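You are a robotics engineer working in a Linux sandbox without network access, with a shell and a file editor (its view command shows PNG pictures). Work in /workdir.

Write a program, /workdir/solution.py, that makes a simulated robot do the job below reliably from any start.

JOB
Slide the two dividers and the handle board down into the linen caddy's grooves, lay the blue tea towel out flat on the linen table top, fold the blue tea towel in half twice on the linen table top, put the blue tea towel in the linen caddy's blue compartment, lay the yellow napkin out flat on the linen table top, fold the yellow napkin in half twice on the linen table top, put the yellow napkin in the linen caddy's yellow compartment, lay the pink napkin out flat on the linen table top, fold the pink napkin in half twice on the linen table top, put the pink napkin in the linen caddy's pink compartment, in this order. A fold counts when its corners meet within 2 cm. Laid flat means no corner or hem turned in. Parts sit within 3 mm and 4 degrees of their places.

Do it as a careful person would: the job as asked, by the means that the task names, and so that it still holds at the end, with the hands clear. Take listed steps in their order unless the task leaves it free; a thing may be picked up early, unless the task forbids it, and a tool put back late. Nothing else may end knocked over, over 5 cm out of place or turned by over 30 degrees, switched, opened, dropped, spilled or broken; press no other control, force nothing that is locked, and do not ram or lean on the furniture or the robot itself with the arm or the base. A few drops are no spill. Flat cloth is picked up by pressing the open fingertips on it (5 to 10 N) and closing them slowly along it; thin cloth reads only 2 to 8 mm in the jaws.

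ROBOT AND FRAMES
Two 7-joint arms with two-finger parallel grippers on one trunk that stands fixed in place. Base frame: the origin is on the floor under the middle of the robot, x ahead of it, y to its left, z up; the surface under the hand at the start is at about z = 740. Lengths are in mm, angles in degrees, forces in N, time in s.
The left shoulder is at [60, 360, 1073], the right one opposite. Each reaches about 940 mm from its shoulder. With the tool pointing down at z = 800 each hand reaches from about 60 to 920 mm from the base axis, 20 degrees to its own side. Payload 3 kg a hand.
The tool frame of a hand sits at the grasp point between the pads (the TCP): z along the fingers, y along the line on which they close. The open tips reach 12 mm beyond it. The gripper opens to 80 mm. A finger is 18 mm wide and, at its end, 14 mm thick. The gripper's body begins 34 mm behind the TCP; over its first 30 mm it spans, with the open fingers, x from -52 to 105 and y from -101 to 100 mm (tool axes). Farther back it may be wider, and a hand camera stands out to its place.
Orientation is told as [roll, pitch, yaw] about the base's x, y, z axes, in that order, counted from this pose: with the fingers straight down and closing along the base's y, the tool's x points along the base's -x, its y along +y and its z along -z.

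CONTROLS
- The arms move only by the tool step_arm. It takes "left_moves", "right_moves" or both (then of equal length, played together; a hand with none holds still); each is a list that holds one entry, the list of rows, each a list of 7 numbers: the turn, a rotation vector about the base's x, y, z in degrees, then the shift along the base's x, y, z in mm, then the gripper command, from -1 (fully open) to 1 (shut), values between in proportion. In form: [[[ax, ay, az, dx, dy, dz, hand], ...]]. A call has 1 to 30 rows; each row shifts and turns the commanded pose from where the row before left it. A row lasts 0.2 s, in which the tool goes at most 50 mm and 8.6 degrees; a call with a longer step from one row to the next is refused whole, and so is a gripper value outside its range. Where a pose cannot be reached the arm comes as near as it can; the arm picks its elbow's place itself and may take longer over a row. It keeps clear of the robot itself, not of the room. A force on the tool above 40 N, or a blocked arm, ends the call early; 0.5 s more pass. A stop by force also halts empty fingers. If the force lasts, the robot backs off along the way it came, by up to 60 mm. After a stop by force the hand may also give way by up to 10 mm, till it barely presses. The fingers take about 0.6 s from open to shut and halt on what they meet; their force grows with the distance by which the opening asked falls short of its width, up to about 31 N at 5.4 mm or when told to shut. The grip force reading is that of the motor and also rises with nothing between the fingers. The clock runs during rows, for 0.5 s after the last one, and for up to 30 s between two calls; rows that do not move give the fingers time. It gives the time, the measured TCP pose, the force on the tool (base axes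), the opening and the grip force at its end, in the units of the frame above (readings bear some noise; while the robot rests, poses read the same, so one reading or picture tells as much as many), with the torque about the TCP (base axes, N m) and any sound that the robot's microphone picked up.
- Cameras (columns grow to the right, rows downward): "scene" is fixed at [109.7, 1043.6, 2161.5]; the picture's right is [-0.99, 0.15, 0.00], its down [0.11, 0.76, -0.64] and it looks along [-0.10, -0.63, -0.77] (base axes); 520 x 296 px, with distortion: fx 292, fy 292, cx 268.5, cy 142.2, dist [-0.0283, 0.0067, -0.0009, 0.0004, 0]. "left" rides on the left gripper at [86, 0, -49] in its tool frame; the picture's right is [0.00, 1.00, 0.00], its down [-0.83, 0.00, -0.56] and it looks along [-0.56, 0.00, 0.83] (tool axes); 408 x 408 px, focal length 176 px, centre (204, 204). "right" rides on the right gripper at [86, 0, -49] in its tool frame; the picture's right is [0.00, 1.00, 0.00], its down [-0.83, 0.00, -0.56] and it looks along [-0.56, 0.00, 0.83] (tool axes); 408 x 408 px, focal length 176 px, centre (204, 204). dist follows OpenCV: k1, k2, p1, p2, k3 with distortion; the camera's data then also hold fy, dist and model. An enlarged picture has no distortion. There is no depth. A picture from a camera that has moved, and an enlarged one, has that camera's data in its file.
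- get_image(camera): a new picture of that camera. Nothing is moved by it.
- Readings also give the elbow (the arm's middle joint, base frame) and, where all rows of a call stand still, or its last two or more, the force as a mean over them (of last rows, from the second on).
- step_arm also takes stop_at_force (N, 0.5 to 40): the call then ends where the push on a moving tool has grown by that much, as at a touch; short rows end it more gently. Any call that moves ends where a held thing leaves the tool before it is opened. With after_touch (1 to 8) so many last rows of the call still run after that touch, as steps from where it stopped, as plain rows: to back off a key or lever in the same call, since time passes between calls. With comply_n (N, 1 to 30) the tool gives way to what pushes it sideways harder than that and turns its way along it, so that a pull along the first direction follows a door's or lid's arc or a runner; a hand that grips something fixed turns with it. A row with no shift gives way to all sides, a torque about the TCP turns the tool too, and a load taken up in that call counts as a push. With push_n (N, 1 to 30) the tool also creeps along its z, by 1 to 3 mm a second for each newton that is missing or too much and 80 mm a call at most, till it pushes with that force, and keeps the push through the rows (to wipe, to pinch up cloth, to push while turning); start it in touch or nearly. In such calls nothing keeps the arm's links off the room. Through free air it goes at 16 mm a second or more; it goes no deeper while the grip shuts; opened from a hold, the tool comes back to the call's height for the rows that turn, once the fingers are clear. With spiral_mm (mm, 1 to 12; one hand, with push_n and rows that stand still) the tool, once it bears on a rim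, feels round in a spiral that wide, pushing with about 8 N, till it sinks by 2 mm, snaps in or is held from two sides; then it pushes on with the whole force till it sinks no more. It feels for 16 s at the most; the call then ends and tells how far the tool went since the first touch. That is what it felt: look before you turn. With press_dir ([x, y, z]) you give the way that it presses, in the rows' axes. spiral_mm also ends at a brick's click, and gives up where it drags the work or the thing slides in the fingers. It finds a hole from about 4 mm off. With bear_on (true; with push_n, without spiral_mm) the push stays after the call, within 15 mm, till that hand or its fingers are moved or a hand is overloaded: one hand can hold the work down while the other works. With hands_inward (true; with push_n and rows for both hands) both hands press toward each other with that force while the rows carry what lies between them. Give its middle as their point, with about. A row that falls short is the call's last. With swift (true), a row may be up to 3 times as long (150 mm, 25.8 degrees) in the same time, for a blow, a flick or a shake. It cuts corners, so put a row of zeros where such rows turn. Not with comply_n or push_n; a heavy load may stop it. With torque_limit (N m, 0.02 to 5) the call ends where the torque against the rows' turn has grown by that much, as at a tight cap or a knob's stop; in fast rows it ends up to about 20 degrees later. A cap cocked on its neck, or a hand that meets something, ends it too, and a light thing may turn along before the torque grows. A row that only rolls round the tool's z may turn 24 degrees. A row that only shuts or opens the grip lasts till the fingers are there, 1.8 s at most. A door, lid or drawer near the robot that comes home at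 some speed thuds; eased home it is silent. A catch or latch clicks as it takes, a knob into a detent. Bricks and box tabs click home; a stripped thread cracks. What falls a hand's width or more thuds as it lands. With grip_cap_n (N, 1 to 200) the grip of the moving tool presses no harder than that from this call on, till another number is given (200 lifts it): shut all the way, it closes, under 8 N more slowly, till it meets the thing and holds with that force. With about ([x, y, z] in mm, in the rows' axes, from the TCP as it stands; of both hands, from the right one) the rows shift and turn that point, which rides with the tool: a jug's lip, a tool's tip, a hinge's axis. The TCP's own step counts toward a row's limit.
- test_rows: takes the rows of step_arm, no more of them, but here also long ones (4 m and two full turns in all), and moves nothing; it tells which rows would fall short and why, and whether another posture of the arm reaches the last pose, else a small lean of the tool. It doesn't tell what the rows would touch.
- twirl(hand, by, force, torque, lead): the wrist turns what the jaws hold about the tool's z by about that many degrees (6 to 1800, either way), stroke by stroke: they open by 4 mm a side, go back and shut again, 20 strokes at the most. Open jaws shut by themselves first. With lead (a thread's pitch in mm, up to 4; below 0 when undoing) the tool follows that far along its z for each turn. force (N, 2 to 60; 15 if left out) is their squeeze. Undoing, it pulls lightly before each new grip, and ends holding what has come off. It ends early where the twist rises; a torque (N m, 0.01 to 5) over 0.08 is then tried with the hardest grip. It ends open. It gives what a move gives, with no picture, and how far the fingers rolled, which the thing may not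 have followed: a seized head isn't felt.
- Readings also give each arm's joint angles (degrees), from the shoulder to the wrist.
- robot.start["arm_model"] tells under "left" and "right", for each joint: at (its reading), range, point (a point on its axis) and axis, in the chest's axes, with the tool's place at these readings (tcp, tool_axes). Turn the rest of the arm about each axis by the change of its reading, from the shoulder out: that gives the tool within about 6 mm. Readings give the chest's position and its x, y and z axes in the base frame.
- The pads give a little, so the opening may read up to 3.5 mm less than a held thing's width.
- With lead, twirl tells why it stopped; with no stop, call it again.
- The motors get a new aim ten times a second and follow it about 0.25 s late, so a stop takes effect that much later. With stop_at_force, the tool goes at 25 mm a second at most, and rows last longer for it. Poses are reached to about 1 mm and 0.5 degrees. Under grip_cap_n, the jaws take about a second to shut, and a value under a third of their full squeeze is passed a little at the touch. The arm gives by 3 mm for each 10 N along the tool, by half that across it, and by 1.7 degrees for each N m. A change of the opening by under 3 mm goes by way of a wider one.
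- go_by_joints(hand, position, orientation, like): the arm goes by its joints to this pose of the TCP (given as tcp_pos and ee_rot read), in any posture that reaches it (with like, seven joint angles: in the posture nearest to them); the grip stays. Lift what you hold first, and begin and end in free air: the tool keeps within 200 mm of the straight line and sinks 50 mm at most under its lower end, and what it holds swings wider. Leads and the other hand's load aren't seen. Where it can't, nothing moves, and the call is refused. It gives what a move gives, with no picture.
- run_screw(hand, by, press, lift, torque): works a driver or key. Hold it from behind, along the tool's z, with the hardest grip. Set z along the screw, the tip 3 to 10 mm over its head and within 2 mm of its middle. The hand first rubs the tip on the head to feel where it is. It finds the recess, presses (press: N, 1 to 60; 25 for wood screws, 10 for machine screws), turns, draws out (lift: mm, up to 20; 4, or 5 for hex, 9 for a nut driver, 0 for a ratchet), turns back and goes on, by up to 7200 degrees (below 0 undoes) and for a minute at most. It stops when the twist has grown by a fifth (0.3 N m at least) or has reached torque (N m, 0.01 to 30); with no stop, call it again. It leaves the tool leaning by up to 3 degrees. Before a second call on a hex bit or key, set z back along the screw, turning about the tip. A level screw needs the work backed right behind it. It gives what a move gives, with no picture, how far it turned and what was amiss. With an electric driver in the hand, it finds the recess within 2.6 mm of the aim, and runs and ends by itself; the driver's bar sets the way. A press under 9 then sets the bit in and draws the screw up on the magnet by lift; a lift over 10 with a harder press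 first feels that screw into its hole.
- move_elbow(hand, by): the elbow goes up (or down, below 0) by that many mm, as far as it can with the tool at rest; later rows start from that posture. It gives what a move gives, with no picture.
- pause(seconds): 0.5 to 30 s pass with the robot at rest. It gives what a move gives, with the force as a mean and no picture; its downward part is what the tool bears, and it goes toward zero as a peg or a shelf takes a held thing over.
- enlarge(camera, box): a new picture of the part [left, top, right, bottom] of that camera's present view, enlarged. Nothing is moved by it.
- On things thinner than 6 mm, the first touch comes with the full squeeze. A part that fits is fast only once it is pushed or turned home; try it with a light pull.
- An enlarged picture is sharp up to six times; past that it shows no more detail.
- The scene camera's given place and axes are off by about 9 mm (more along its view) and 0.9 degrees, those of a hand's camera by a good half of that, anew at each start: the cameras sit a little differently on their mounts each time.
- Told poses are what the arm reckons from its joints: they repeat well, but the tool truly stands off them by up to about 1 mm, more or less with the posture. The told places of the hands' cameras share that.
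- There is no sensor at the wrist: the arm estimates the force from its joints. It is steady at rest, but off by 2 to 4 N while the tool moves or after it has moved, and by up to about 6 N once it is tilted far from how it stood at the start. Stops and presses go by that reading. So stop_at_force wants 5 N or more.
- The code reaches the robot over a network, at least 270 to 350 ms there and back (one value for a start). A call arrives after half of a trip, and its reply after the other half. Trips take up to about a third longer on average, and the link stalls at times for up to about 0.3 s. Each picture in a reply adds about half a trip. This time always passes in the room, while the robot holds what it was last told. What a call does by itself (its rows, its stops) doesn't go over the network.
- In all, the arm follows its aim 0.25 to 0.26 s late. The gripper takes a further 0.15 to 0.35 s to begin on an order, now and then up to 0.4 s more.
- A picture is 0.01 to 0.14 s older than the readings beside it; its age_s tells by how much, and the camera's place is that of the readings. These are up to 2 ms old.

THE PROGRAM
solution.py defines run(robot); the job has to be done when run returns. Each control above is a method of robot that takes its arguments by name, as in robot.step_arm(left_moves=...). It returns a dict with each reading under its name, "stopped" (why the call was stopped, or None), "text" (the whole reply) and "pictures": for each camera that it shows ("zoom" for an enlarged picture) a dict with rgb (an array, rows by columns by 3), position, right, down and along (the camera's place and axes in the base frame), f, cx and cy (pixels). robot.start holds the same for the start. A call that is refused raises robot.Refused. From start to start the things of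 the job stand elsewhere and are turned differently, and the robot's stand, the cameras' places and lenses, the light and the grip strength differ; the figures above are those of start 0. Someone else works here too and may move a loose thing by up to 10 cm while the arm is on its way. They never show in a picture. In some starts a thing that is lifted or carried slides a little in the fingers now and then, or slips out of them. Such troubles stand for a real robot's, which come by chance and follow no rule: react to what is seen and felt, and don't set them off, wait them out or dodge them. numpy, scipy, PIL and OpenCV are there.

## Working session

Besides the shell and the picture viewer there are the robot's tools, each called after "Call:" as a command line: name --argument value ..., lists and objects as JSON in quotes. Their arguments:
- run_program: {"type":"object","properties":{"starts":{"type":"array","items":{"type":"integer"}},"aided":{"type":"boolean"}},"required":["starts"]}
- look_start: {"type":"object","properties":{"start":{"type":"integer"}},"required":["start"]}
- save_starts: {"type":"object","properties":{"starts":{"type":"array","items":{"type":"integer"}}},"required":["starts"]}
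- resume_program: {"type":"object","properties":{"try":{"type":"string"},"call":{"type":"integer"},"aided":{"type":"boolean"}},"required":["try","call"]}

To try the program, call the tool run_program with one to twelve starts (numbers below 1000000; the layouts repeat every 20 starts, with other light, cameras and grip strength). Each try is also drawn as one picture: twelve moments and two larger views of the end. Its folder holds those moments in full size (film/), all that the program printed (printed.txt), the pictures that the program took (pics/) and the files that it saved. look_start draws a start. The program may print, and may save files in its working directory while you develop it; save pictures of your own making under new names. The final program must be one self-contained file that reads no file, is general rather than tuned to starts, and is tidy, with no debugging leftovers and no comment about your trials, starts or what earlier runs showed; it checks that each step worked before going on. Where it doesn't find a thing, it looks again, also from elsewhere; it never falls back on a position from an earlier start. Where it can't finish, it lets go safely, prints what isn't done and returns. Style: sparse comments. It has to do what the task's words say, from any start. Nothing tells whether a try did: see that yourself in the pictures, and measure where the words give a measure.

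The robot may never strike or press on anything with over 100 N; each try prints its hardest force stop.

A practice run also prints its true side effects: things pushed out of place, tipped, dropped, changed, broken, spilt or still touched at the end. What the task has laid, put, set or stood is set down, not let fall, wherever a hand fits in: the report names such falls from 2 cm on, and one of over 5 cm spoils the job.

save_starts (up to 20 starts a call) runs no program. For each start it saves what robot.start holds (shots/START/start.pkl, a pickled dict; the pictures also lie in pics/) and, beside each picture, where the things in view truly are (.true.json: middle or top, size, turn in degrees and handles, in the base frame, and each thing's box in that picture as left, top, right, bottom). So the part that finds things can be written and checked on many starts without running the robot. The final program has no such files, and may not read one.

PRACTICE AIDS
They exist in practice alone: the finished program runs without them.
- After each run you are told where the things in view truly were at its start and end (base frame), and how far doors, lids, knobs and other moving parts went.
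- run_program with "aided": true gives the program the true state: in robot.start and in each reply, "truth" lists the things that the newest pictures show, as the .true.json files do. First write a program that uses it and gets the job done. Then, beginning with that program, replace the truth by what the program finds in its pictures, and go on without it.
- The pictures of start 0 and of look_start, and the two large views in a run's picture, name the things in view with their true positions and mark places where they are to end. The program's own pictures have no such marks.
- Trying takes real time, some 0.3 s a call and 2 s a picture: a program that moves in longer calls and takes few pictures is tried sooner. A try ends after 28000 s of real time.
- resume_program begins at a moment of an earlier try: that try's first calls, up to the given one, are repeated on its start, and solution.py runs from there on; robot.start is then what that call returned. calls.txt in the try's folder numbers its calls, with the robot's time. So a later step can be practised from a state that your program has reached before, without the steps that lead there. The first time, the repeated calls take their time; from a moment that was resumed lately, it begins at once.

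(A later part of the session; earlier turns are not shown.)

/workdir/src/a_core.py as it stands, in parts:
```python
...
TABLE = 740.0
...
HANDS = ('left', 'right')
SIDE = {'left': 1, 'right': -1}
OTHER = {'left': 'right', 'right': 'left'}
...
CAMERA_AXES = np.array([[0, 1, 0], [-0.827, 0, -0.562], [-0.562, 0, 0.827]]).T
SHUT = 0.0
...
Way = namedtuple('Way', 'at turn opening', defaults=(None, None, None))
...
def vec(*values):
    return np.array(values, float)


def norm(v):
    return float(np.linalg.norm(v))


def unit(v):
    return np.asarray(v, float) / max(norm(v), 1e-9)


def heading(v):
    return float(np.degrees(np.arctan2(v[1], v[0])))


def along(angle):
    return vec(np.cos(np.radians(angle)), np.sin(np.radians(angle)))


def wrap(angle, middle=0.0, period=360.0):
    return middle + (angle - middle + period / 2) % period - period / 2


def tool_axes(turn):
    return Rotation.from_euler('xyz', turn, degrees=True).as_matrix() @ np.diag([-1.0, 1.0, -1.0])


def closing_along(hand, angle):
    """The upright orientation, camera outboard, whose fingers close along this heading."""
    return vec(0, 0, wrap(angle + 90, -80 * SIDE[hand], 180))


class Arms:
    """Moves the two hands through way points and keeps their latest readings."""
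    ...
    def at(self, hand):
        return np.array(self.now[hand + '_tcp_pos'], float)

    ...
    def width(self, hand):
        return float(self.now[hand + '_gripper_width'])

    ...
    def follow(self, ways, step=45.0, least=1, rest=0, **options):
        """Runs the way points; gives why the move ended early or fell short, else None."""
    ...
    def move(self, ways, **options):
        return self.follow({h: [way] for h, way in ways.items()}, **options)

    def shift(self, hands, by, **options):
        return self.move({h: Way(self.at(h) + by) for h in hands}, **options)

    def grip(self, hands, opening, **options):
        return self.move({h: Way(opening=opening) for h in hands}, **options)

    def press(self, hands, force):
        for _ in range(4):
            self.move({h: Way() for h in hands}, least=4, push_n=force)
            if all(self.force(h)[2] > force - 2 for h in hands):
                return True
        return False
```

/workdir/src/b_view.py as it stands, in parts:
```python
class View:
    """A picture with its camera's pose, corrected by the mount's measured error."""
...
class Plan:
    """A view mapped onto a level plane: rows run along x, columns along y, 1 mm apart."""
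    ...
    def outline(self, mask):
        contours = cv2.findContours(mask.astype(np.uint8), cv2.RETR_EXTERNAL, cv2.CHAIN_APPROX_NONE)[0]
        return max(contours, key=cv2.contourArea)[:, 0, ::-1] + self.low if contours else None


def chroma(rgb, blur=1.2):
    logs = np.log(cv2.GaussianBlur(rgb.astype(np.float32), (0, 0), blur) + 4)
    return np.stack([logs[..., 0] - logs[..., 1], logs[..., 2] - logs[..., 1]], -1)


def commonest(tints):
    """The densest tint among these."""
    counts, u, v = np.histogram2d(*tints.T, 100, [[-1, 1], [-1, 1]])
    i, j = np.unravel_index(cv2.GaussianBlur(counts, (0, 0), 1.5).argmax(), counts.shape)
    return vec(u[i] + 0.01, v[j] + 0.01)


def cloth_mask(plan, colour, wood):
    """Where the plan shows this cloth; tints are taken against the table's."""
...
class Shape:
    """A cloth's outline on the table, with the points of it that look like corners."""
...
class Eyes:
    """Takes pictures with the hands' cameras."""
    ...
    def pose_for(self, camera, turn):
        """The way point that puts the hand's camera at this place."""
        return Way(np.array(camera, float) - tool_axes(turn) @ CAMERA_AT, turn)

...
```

View /workdir/view/a.png

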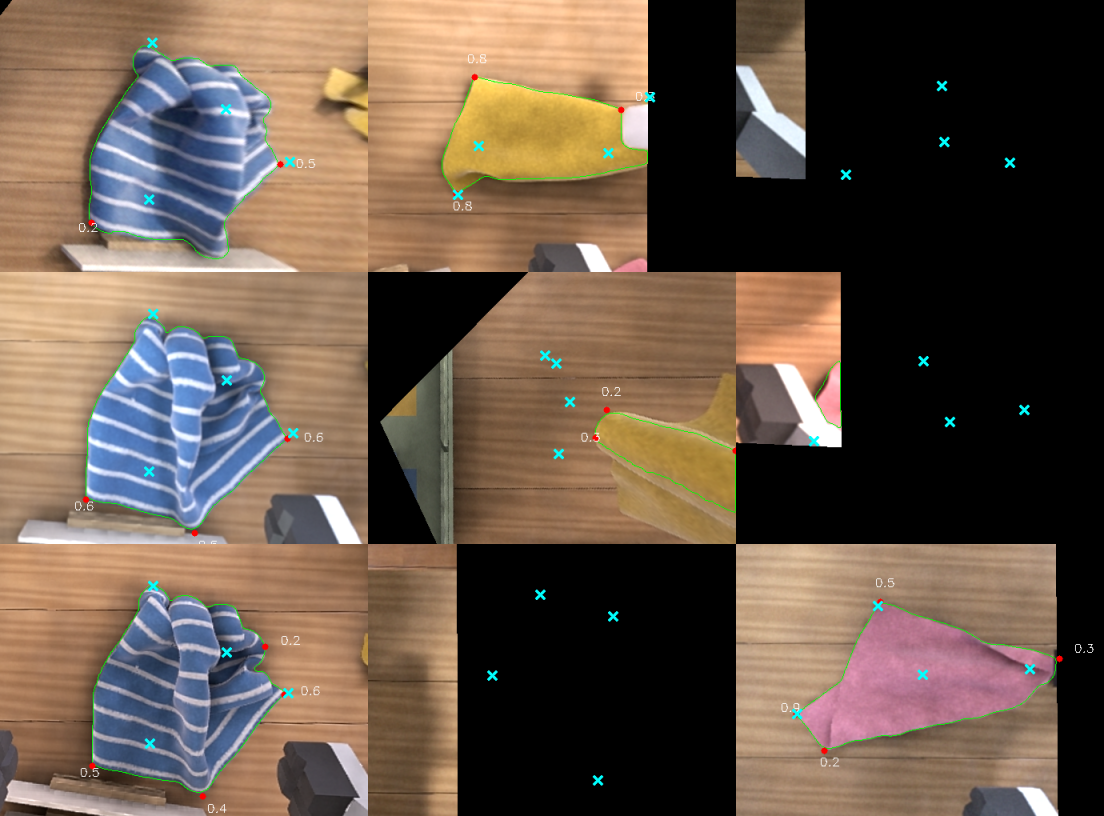

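```bash
cd /workdir && cat > tools/build.sh <<'E'
#!/bin/sh
# build.sh [experiment file]: the sources, plus the debug hooks and an experiment if given
cd /workdir
if [ -n "$1" ]; then cat src/*.py exp/dbg.py "$1" > solution.py; else cat src/*.py > solution.py; fi
python3 -m py_compile solution.py
E
chmod +x tools/build.sh
cat > exp/dbg.py <<'E'


import time, pickle
np.set_printoptions(precision=1, suppress=True, linewidth=200)
T0 = time.time()
class D: n = 0; truth = None; t = 0; tag = 'pic'; now = {}
def log(*a):
    with open('log.txt', 'a') as f: print('[%4.0f %4.0f]' % (time.time() - T0, D.t), *a, file=f)
def things(name, truth=None): return [t for t in (truth or D.truth or []) if t['name'] == name]
def cs(name):
    t = things(name)
    if not t: return None
    C = np.array(t[0]['own_corners'])
    return f"{C.astype(int).tolist()} o={t[0]['lies_open']} top={t[0]['top_z']:.0f}".replace(', ', ',')
def sides(name):
    t = things(name)
    if not t: return None
    C = np.array(t[0]['own_corners']); return np.linalg.norm(C - np.roll(C, -1, 0), axis=1).astype(int).tolist()
class Spy:
    def __init__(s, robot):
        s.robot = robot; s.start = robot.start; s.Refused = robot.Refused; D.truth = robot.start.get('truth'); D.now = dict(robot.start)
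    def __getattr__(s, name):
        def call(**k):
            r = getattr(s.robot, name)(**k)
            if r.get('truth'): D.truth = r['truth']
            if 'time_s' in r and 'left_tcp_pos' in r: D.t = r['time_s']; D.now.update(r)
            if name != 'test_rows':
                if r.get('stopped') and 'stop_at_force' not in k: log('STOP', r['stopped'][:150])
                for l in r['text'].split('\n'):
                    if 'out of reach' in l: log('REACH', l[:5], l[l.find('('):][:130], D.now[l.split()[0] + '_tcp_pos'])
            for cam, p in (r.get('pictures') or {}).items():
                D.n += 1; n = 'p%03d_%s' % (D.n, D.tag)
                pickle.dump({**p, 'truth': r.get('truth'), 'hand': k.get('camera'), 'state': {a: v for a, v in D.now.items() if a not in ('pictures', 'text', 'truth', 'arm_model')}}, open(n + '.pkl', 'wb'))
            return r
        return call
def draw(plan, sh, name=None, marks=(), text=''):
    im = np.clip(plan.rgb * 1.2, 0, 255).astype(np.uint8)[..., ::-1].copy()
    P = lambda p: tuple(int(round(v)) for v in (np.array(p[:2]) - plan.low)[::-1])
    if sh is not None:
        for c in sh.corners:
            if c.quality > .15:
                cv2.circle(im, P(c.at), 3, (0, 0, 255), -1); cv2.putText(im, '%d' % min(9, c.quality * 10), P(c.at - c.inward * 16), 0, .6, (255, 255, 255), 2)
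    for t in things(name):
        for c in t['own_corners']: cv2.drawMarker(im, P(c), (255, 255, 0), cv2.MARKER_TILTED_CROSS, 12, 2)
    for m in marks: cv2.circle(im, P(m), 11, (0, 255, 0), 2)
    cv2.putText(im, text, (4, 22), 0, .7, (255, 255, 255), 2)
    cv2.imwrite('v%03d.png' % D.n, im)
LAY = [[809.0, -18.0], [721.0, -40.0], [761.0, -163.0], [770.0, -61.0], [771.0, -183.0], [824.0, -4.0], [770.0, -195.0], [811.0, -50.0], [787.0, -100.0], [671.0, 31.0], [865.0, -122.0], [824.0, -167.0], [809.0, -129.0], [785.0, 75.0], [813.0, -46.0], [720.0, -61.0], [817.0, -20.0], [832.0, -146.0], [768.0, 90.0], [771.0, -191.0]]
def layout(robot):
    c = things('caddy handle board', robot.start['truth'])[0]['centre'][:2]
    return int(np.argmin(np.linalg.norm(np.array(LAY) - c, axis=1)))
NAMES = ['blue tea towel', 'yellow napkin', 'pink napkin']
E
cat > exp/f1.py <<'E'
SIZE = {'blue': (380, 270), 'yellow': (270, 270), 'pink': (254, 254)}
class Lab:
    def __init__(s, robot):
        s.robot = robot; s.arms = Arms(robot); s.eyes = Eyes(robot, s.arms)
        s.cad = vec(*things("linen caddy's blue compartment")[0]['top']); s.tx, s.ty = s.cad[0] + 48, s.cad[1] + 384
        s.front, s.back, s.right = s.tx - 345, s.tx - 15, s.ty - 259
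        for h in HANDS:
            plan = Plan(View(robot.start['pictures'][h]), (s.front + 10, s.right + 10), (s.back, s.ty + 500), TABLE)
            s.eyes.wood[h] = commonest(chroma(plan.rgb)[plan.seen]) if plan.seen.sum() > 20000 else None
    def use(s, name):
        s.name = name; s.colour = name.split()[0]; s.long, s.short = SIZE[s.colour]
        s.yc = s.ty - 50 if s.colour == 'blue' else np.clip(0, s.right + 170, s.ty + 40)
    def look(s, low=None, high=None, hand=None):
        low = vec(s.front - 10, s.yc - 240) if low is None else low; high = vec(s.back + 30, s.yc + 250) if high is None else high
        m = (low + high) / 2; h = hand or ('left' if m[1] > 0 else 'right'); o = OTHER[h]; a = s.arms
        a.shift([k for k in HANDS if a.at(k)[2] < 850] or HANDS, (0, 0, 60)) if min(a.at(k)[2] for k in HANDS) < 810 else None
        w = s.eyes.pose_for((m[0], m[1] + 20 * SIDE[h], 1170), vec(0, 12, -90 * SIDE[h]))
        a.move({h: w._replace(opening=80), o: Way((420, m[1] + 380 * SIDE[o], 1080), vec(0, 0, -90 * SIDE[o]), 80)})
        plan = s.eyes.plan(h, low, high)
        if s.eyes.wood[h] is None: s.eyes.wood[h] = commonest(chroma(plan.rgb)[plan.seen])
        o = plan.outline(cloth_mask(plan, s.colour, s.eyes.wood[h]))
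        return plan, Shape(o) if o is not None else None
    def pinch(s, tg, W=44, f=7):
        a = s.arms; H = list(tg)
        t = a.follow({h: [Way((*xy, 860), turn, W), Way((*xy, 760))] for h, (xy, turn) in tg.items()})
        if t: return False
        ok = a.press(H, f); t0 = D.t; n = int(W / 10)
        a.follow({h: [Way(opening=W + (8 - W) * (k + 1) / n) for k in range(n)] for h in H}, push_n=f, rest=2)
        w1 = [a.width(h) for h in H]
        a.follow({h: [Way(a.at(h) + (0, 0, 3)), Way(opening=SHUT)] for h in H})
        log(f'pinch {ok} w1={w1} dt={D.t - t0:.1f}', [(a.width(h), a.now[h + '_finger_force']) for h in H])
        return all(a.width(h) > .8 for h in H)
    def drop(s):
        s.arms.grip(HANDS, 50); s.arms.move({h: Way((*s.arms.at(h)[:2], max(860, s.arms.at(h)[2]))) for h in HANDS})
    def stretch(s, most):
        a = s.arms; gap = (a.at('left') - a.at('right'))[1]
        t = a.move({h: Way(a.at(h) + (0, SIDE[h] * (most - gap) / 2, 0)) for h in HANDS}, step=12, stop_at_force=6)
        log(f"stretch {gap:.0f} -> {(a.at('left') - a.at('right'))[1]:.0f}", (t or '')[:70], [a.width(h) for h in HANDS])
        if t: a.move({h: Way(a.at(h) - (0, SIDE[h] * 3, 0)) for h in HANDS})
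    def choose(s, sh, tail):
        top = (sh.points @ tail).max() if tail is not None else 0
        def val(p, q): return (.2 + q) * (np.exp(-(top - p @ tail) / 130) if tail is not None else 1)
        opts = []; n = len(sh.points)
        for c in sh.corners:
            for e in sh.corners:
                if e is c: continue
                joined = (e.index - c.index) % n <= (c.ends[0] - c.index) % n + 25
                d = norm(c.at - e.at)
                opts.append((val(c.at, c.quality) + val(e.at, e.quality) + (.4 + .6 * joined) * d / s.long - (d > s.long + 15), c.at, c.inward, e.at, e.inward, joined and min(c.quality, e.quality)))
            for k, e in enumerate(c.ends):
                p = sh.points[e]; way = unit(p - c.at); inw = vec(-way[1], way[0]) * (1 - 2 * k)
                opts.append((val(c.at, c.quality) * (1 + norm(p - c.at) / s.long), c.at, c.inward, p, unit(inw - way * .5), 0))
        opts = [o for o in opts if abs(o[1][1] - o[3][1]) > 150 and abs(wrap(heading(o[1] - o[3]), 90, 180) - 90) < 50]
        if not opts: return None
        o = max(opts, key=lambda o: o[0]); pair = [(o[1], o[2]), (o[3], o[4])]; pair.sort(key=lambda p: -p[0][1])
        return dict(zip(HANDS, pair)), o[5]
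    def kite(s, h, p, inw):
        a = s.arms; X = s.tx - 190; diag = np.hypot(s.long, s.short); g = SIDE[h]
        if not s.pinch({h: (p + inw * 28, closing_along(h, heading(inw)))}, W=50): return s.drop()
        y0 = s.yc - g * 170
        a.follow({h: [Way(a.at(h) + (0, 0, 150)), Way((X, y0 + g * 100, 750 + diag), vec(0, 0, -90 * g)), Way((X, y0, 740 + diag)), Way((X, y0 + g * 90, 680 + diag)), Way((X, y0 + g * (diag + 30), 785))]}, step=40)
        s.drop()
    def rough(s, pair):
        a = s.arms; tg = {h: (p + inw * 26, vec(0, 0, wrap(np.clip(wrap(heading(inw), 0, 180), -25, 25) + 90, -90 * SIDE[h], 180))) for h, (p, inw) in pair.items()}
        if not s.pinch(tg): return s.drop()
        gap = norm(tg['left'][0] - tg['right'][0]) - 25; diag = np.hypot(s.long, s.short); z = 750 + .85 * diag
        a.follow({h: [Way(a.at(h) + (0, 0, 80)), Way((s.front + 90, s.yc + SIDE[h] * gap / 2, z), vec(0, 0, -90 * SIDE[h]))] for h in HANDS})
        s.stretch(diag)
        lean = lambda h, d: vec(-SIDE[h] * d, 0, -90 * SIDE[h])
        way = [(s.front - 30, z, 20), (s.front - 30, 750 + .55 * s.short, 25), (s.front + 110, 830, 25), (s.back - 30, 775, 0)]
        a.follow({h: [Way((x, a.at(h)[1], zz), lean(h, d)) for x, zz, d in way] for h in HANDS}, step=35)
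        s.drop()
    def final(s, pair, var):
        a = s.arms; (pl, il), (pr, ir) = pair['left'], pair['right']; e = unit(pl - pr); n = vec(e[1], -e[0]); L = norm(pl - pr)
        ins, side, off = ((34, 24, 30), (26, 14, 0), (30, 24, 30))[var]
        tg = {h: (p + n * ins - e * SIDE[h] * side, closing_along(h, heading(n) - off * SIDE[h])) for h, (p, _) in pair.items()}
        if not s.pinch(tg, W=40): return s.drop()
        gap = L - 2 * side - 40 * np.sin(np.radians(off)) - 6; Dn = s.short - ins
        x0 = s.back + 10; x1 = s.front + 25 + ins
        a.follow({h: [Way(a.at(h) + (30, 0, 80)), Way((x0 - 100, s.yc + SIDE[h] * gap / 2, 770 + Dn), closing_along(h, -off * SIDE[h])), Way((x0, s.yc + SIDE[h] * gap / 2, 770 + Dn))] for h in HANDS}, step=35, rest=2)
        s.stretch(gap + 40)
        way = [(x0 - 15, 752 + Dn), (x0 - 75, 722 + Dn)] + ([(x1 - 20, 784), (x1, 757)], [(s.front + 20, 790), (s.front - 45, 775)], [(x1 + 15, 800), (x1 - 10, 780)])[var]
        a.follow({h: [Way((x, a.at(h)[1], z)) for x, z in way] for h in HANDS}, step=22); log('down', cs(s.name))
        out = {h: vec(*-along(-off * SIDE[h]), 0) for h in HANDS}
        if var == 0:
            a.press(HANDS, 5); p = {h: a.at(h) for h in HANDS}
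            a.follow({h: [Way(p[h] + out[h] * 6 * k, None, min(40, 10 * k)) for k in range(1, 8)] for h in HANDS}, push_n=5)
        if var == 1:
            a.grip(HANDS, 50, rest=3); a.shift(HANDS, (0, 0, 60)); log('hangs', cs(s.name))
            x = s.front - 45 + Dn - 70
            a.follow({h: [Way((x, a.at(h)[1] - 15 * SIDE[h], 830), None, 20), Way((x, a.at(h)[1] - 15 * SIDE[h], 758))] for h in HANDS}); a.press(HANDS, 5)
            a.shift(HANDS, (115, 0, 0), step=15, push_n=5); a.shift(HANDS, (0, 0, 30))
        if var == 2: a.grip(HANDS, 50, rest=2)
        a.shift(HANDS, (0, 0, 70))
def run(robot):
    robot = Spy(robot); k = layout(robot); s = Lab(robot); a = s.arms
    which = k % 3; var = (k // 3) % 3; s.use(NAMES[which]); log('layout', k, s.name, 'var', var); tail = None
    if which:
        c = vec(*things(NAMES[0])[0]['centre'])
        a.follow({'right': [Way((*c[:2], 850), vec(0, 0, 0), 80), Way((*c[:2], 760))], 'left': [Way((400, 450, 1080), vec(0, 0, -90)), Way()]}); a.grip(['right'], SHUT)
        a.follow({'right': [Way((*c[:2], 1050)), Way((*s.cad[:2], 1050)), Way((*s.cad[:2], 830))]}); a.grip(['right'], 80); a.move({'right': Way((450, -480, 1050), vec(0, 0, 90))})
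        c = vec(*things(s.name, robot.start['truth'])[0]['centre'][:2]); plan, sh = s.look(c - 190, c + 190, 'left')
        c = max([c for c in sh.corners if norm(c.at - (60, 360)) > 290 and norm(c.at - (60, 360)) < 780], key=lambda c: c.quality); draw(plan, sh, s.name, [c.at], f'{k} heap')
        s.kite('left', c.at, c.inward); tail = vec(0, -1)
    for it in range(6):
        plan, sh = s.look(); ch = s.choose(sh, tail)
        t = things(s.name); log('look', it, cs(s.name), sides(s.name), f'area {sh.area:.0f}')
        draw(plan, sh, s.name, [p for p, _ in ch[0].values()] if ch else [], f"{k}.{it} o={t[0]['lies_open'] if t else 0}")
        if ch is None:
            c = max(sh.corners, key=lambda c: c.quality); h = 'left' if c.at[1] > 0 else 'right'; s.kite(h, c.at, c.inward); tail = vec(0, -SIDE[h]); continue
        pair, clean = ch; d = norm(pair['left'][0] - pair['right'][0])
        if clean > .4 and abs(d - s.long) < 30 and (pair['left'][1] + pair['right'][1])[0] > 1:
            log('final', f'{d:.0f}'); s.final(pair, var)
            plan, sh = s.look(); t = things(s.name); log('END', var, cs(s.name), sides(s.name), f'area {sh.area:.0f}')
            draw(plan, sh, s.name, [], f"{k} END v{var} o={t[0]['lies_open'] if t else 0}"); break
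        if it < 5: s.rough(pair); tail = vec(-1, 0)
E
cat > tools/rows.py <<'E'
import sys,glob,cv2,numpy as np
# rows.py RUNGLOB width maxcols [skip rows, count]: one row of v*.png per run
W=int(sys.argv[2]); n=int(sys.argv[3]); H=int(W*.78); ds=sorted(glob.glob(sys.argv[1]))
if len(sys.argv)>4: ds=ds[int(sys.argv[4]):][:int(sys.argv[5])]
rows=[]
for d in ds:
    ims=[cv2.resize(cv2.imread(f),(W,H),interpolation=cv2.INTER_AREA) for f in sorted(glob.glob(d+'/v*.png'))][-n:]
    rows.append(np.hstack(ims+[np.zeros((H,W,3),np.uint8)]*(n-len(ims))))
cv2.imwrite('view/a.png',np.vstack(rows))
E
tools/build.sh exp/f1.py && python3 - <<'E'
exec(open('/workdir/src/a_core.py').read())
for h in HANDS: print(h, tool_axes(vec(-SIDE[h]*25,0,-90*SIDE[h]))[:,2].round(2), closing_along(h,-30*SIDE[h]), tool_axes(vec(0,12,-90*SIDE[h]))@CAMERA_AXES[:,2])
E
```

```text
left [-0.42 -0.   -0.91] [   0.    0. -120.] [ 7.06379399e-17 -3.77775983e-01 -9.25774436e-01]
right [-0.42  0.   -0.91] [  0.   0. 120.] [ 7.06379399e-17  3.77775983e-01 -9.25774436e-01]
```

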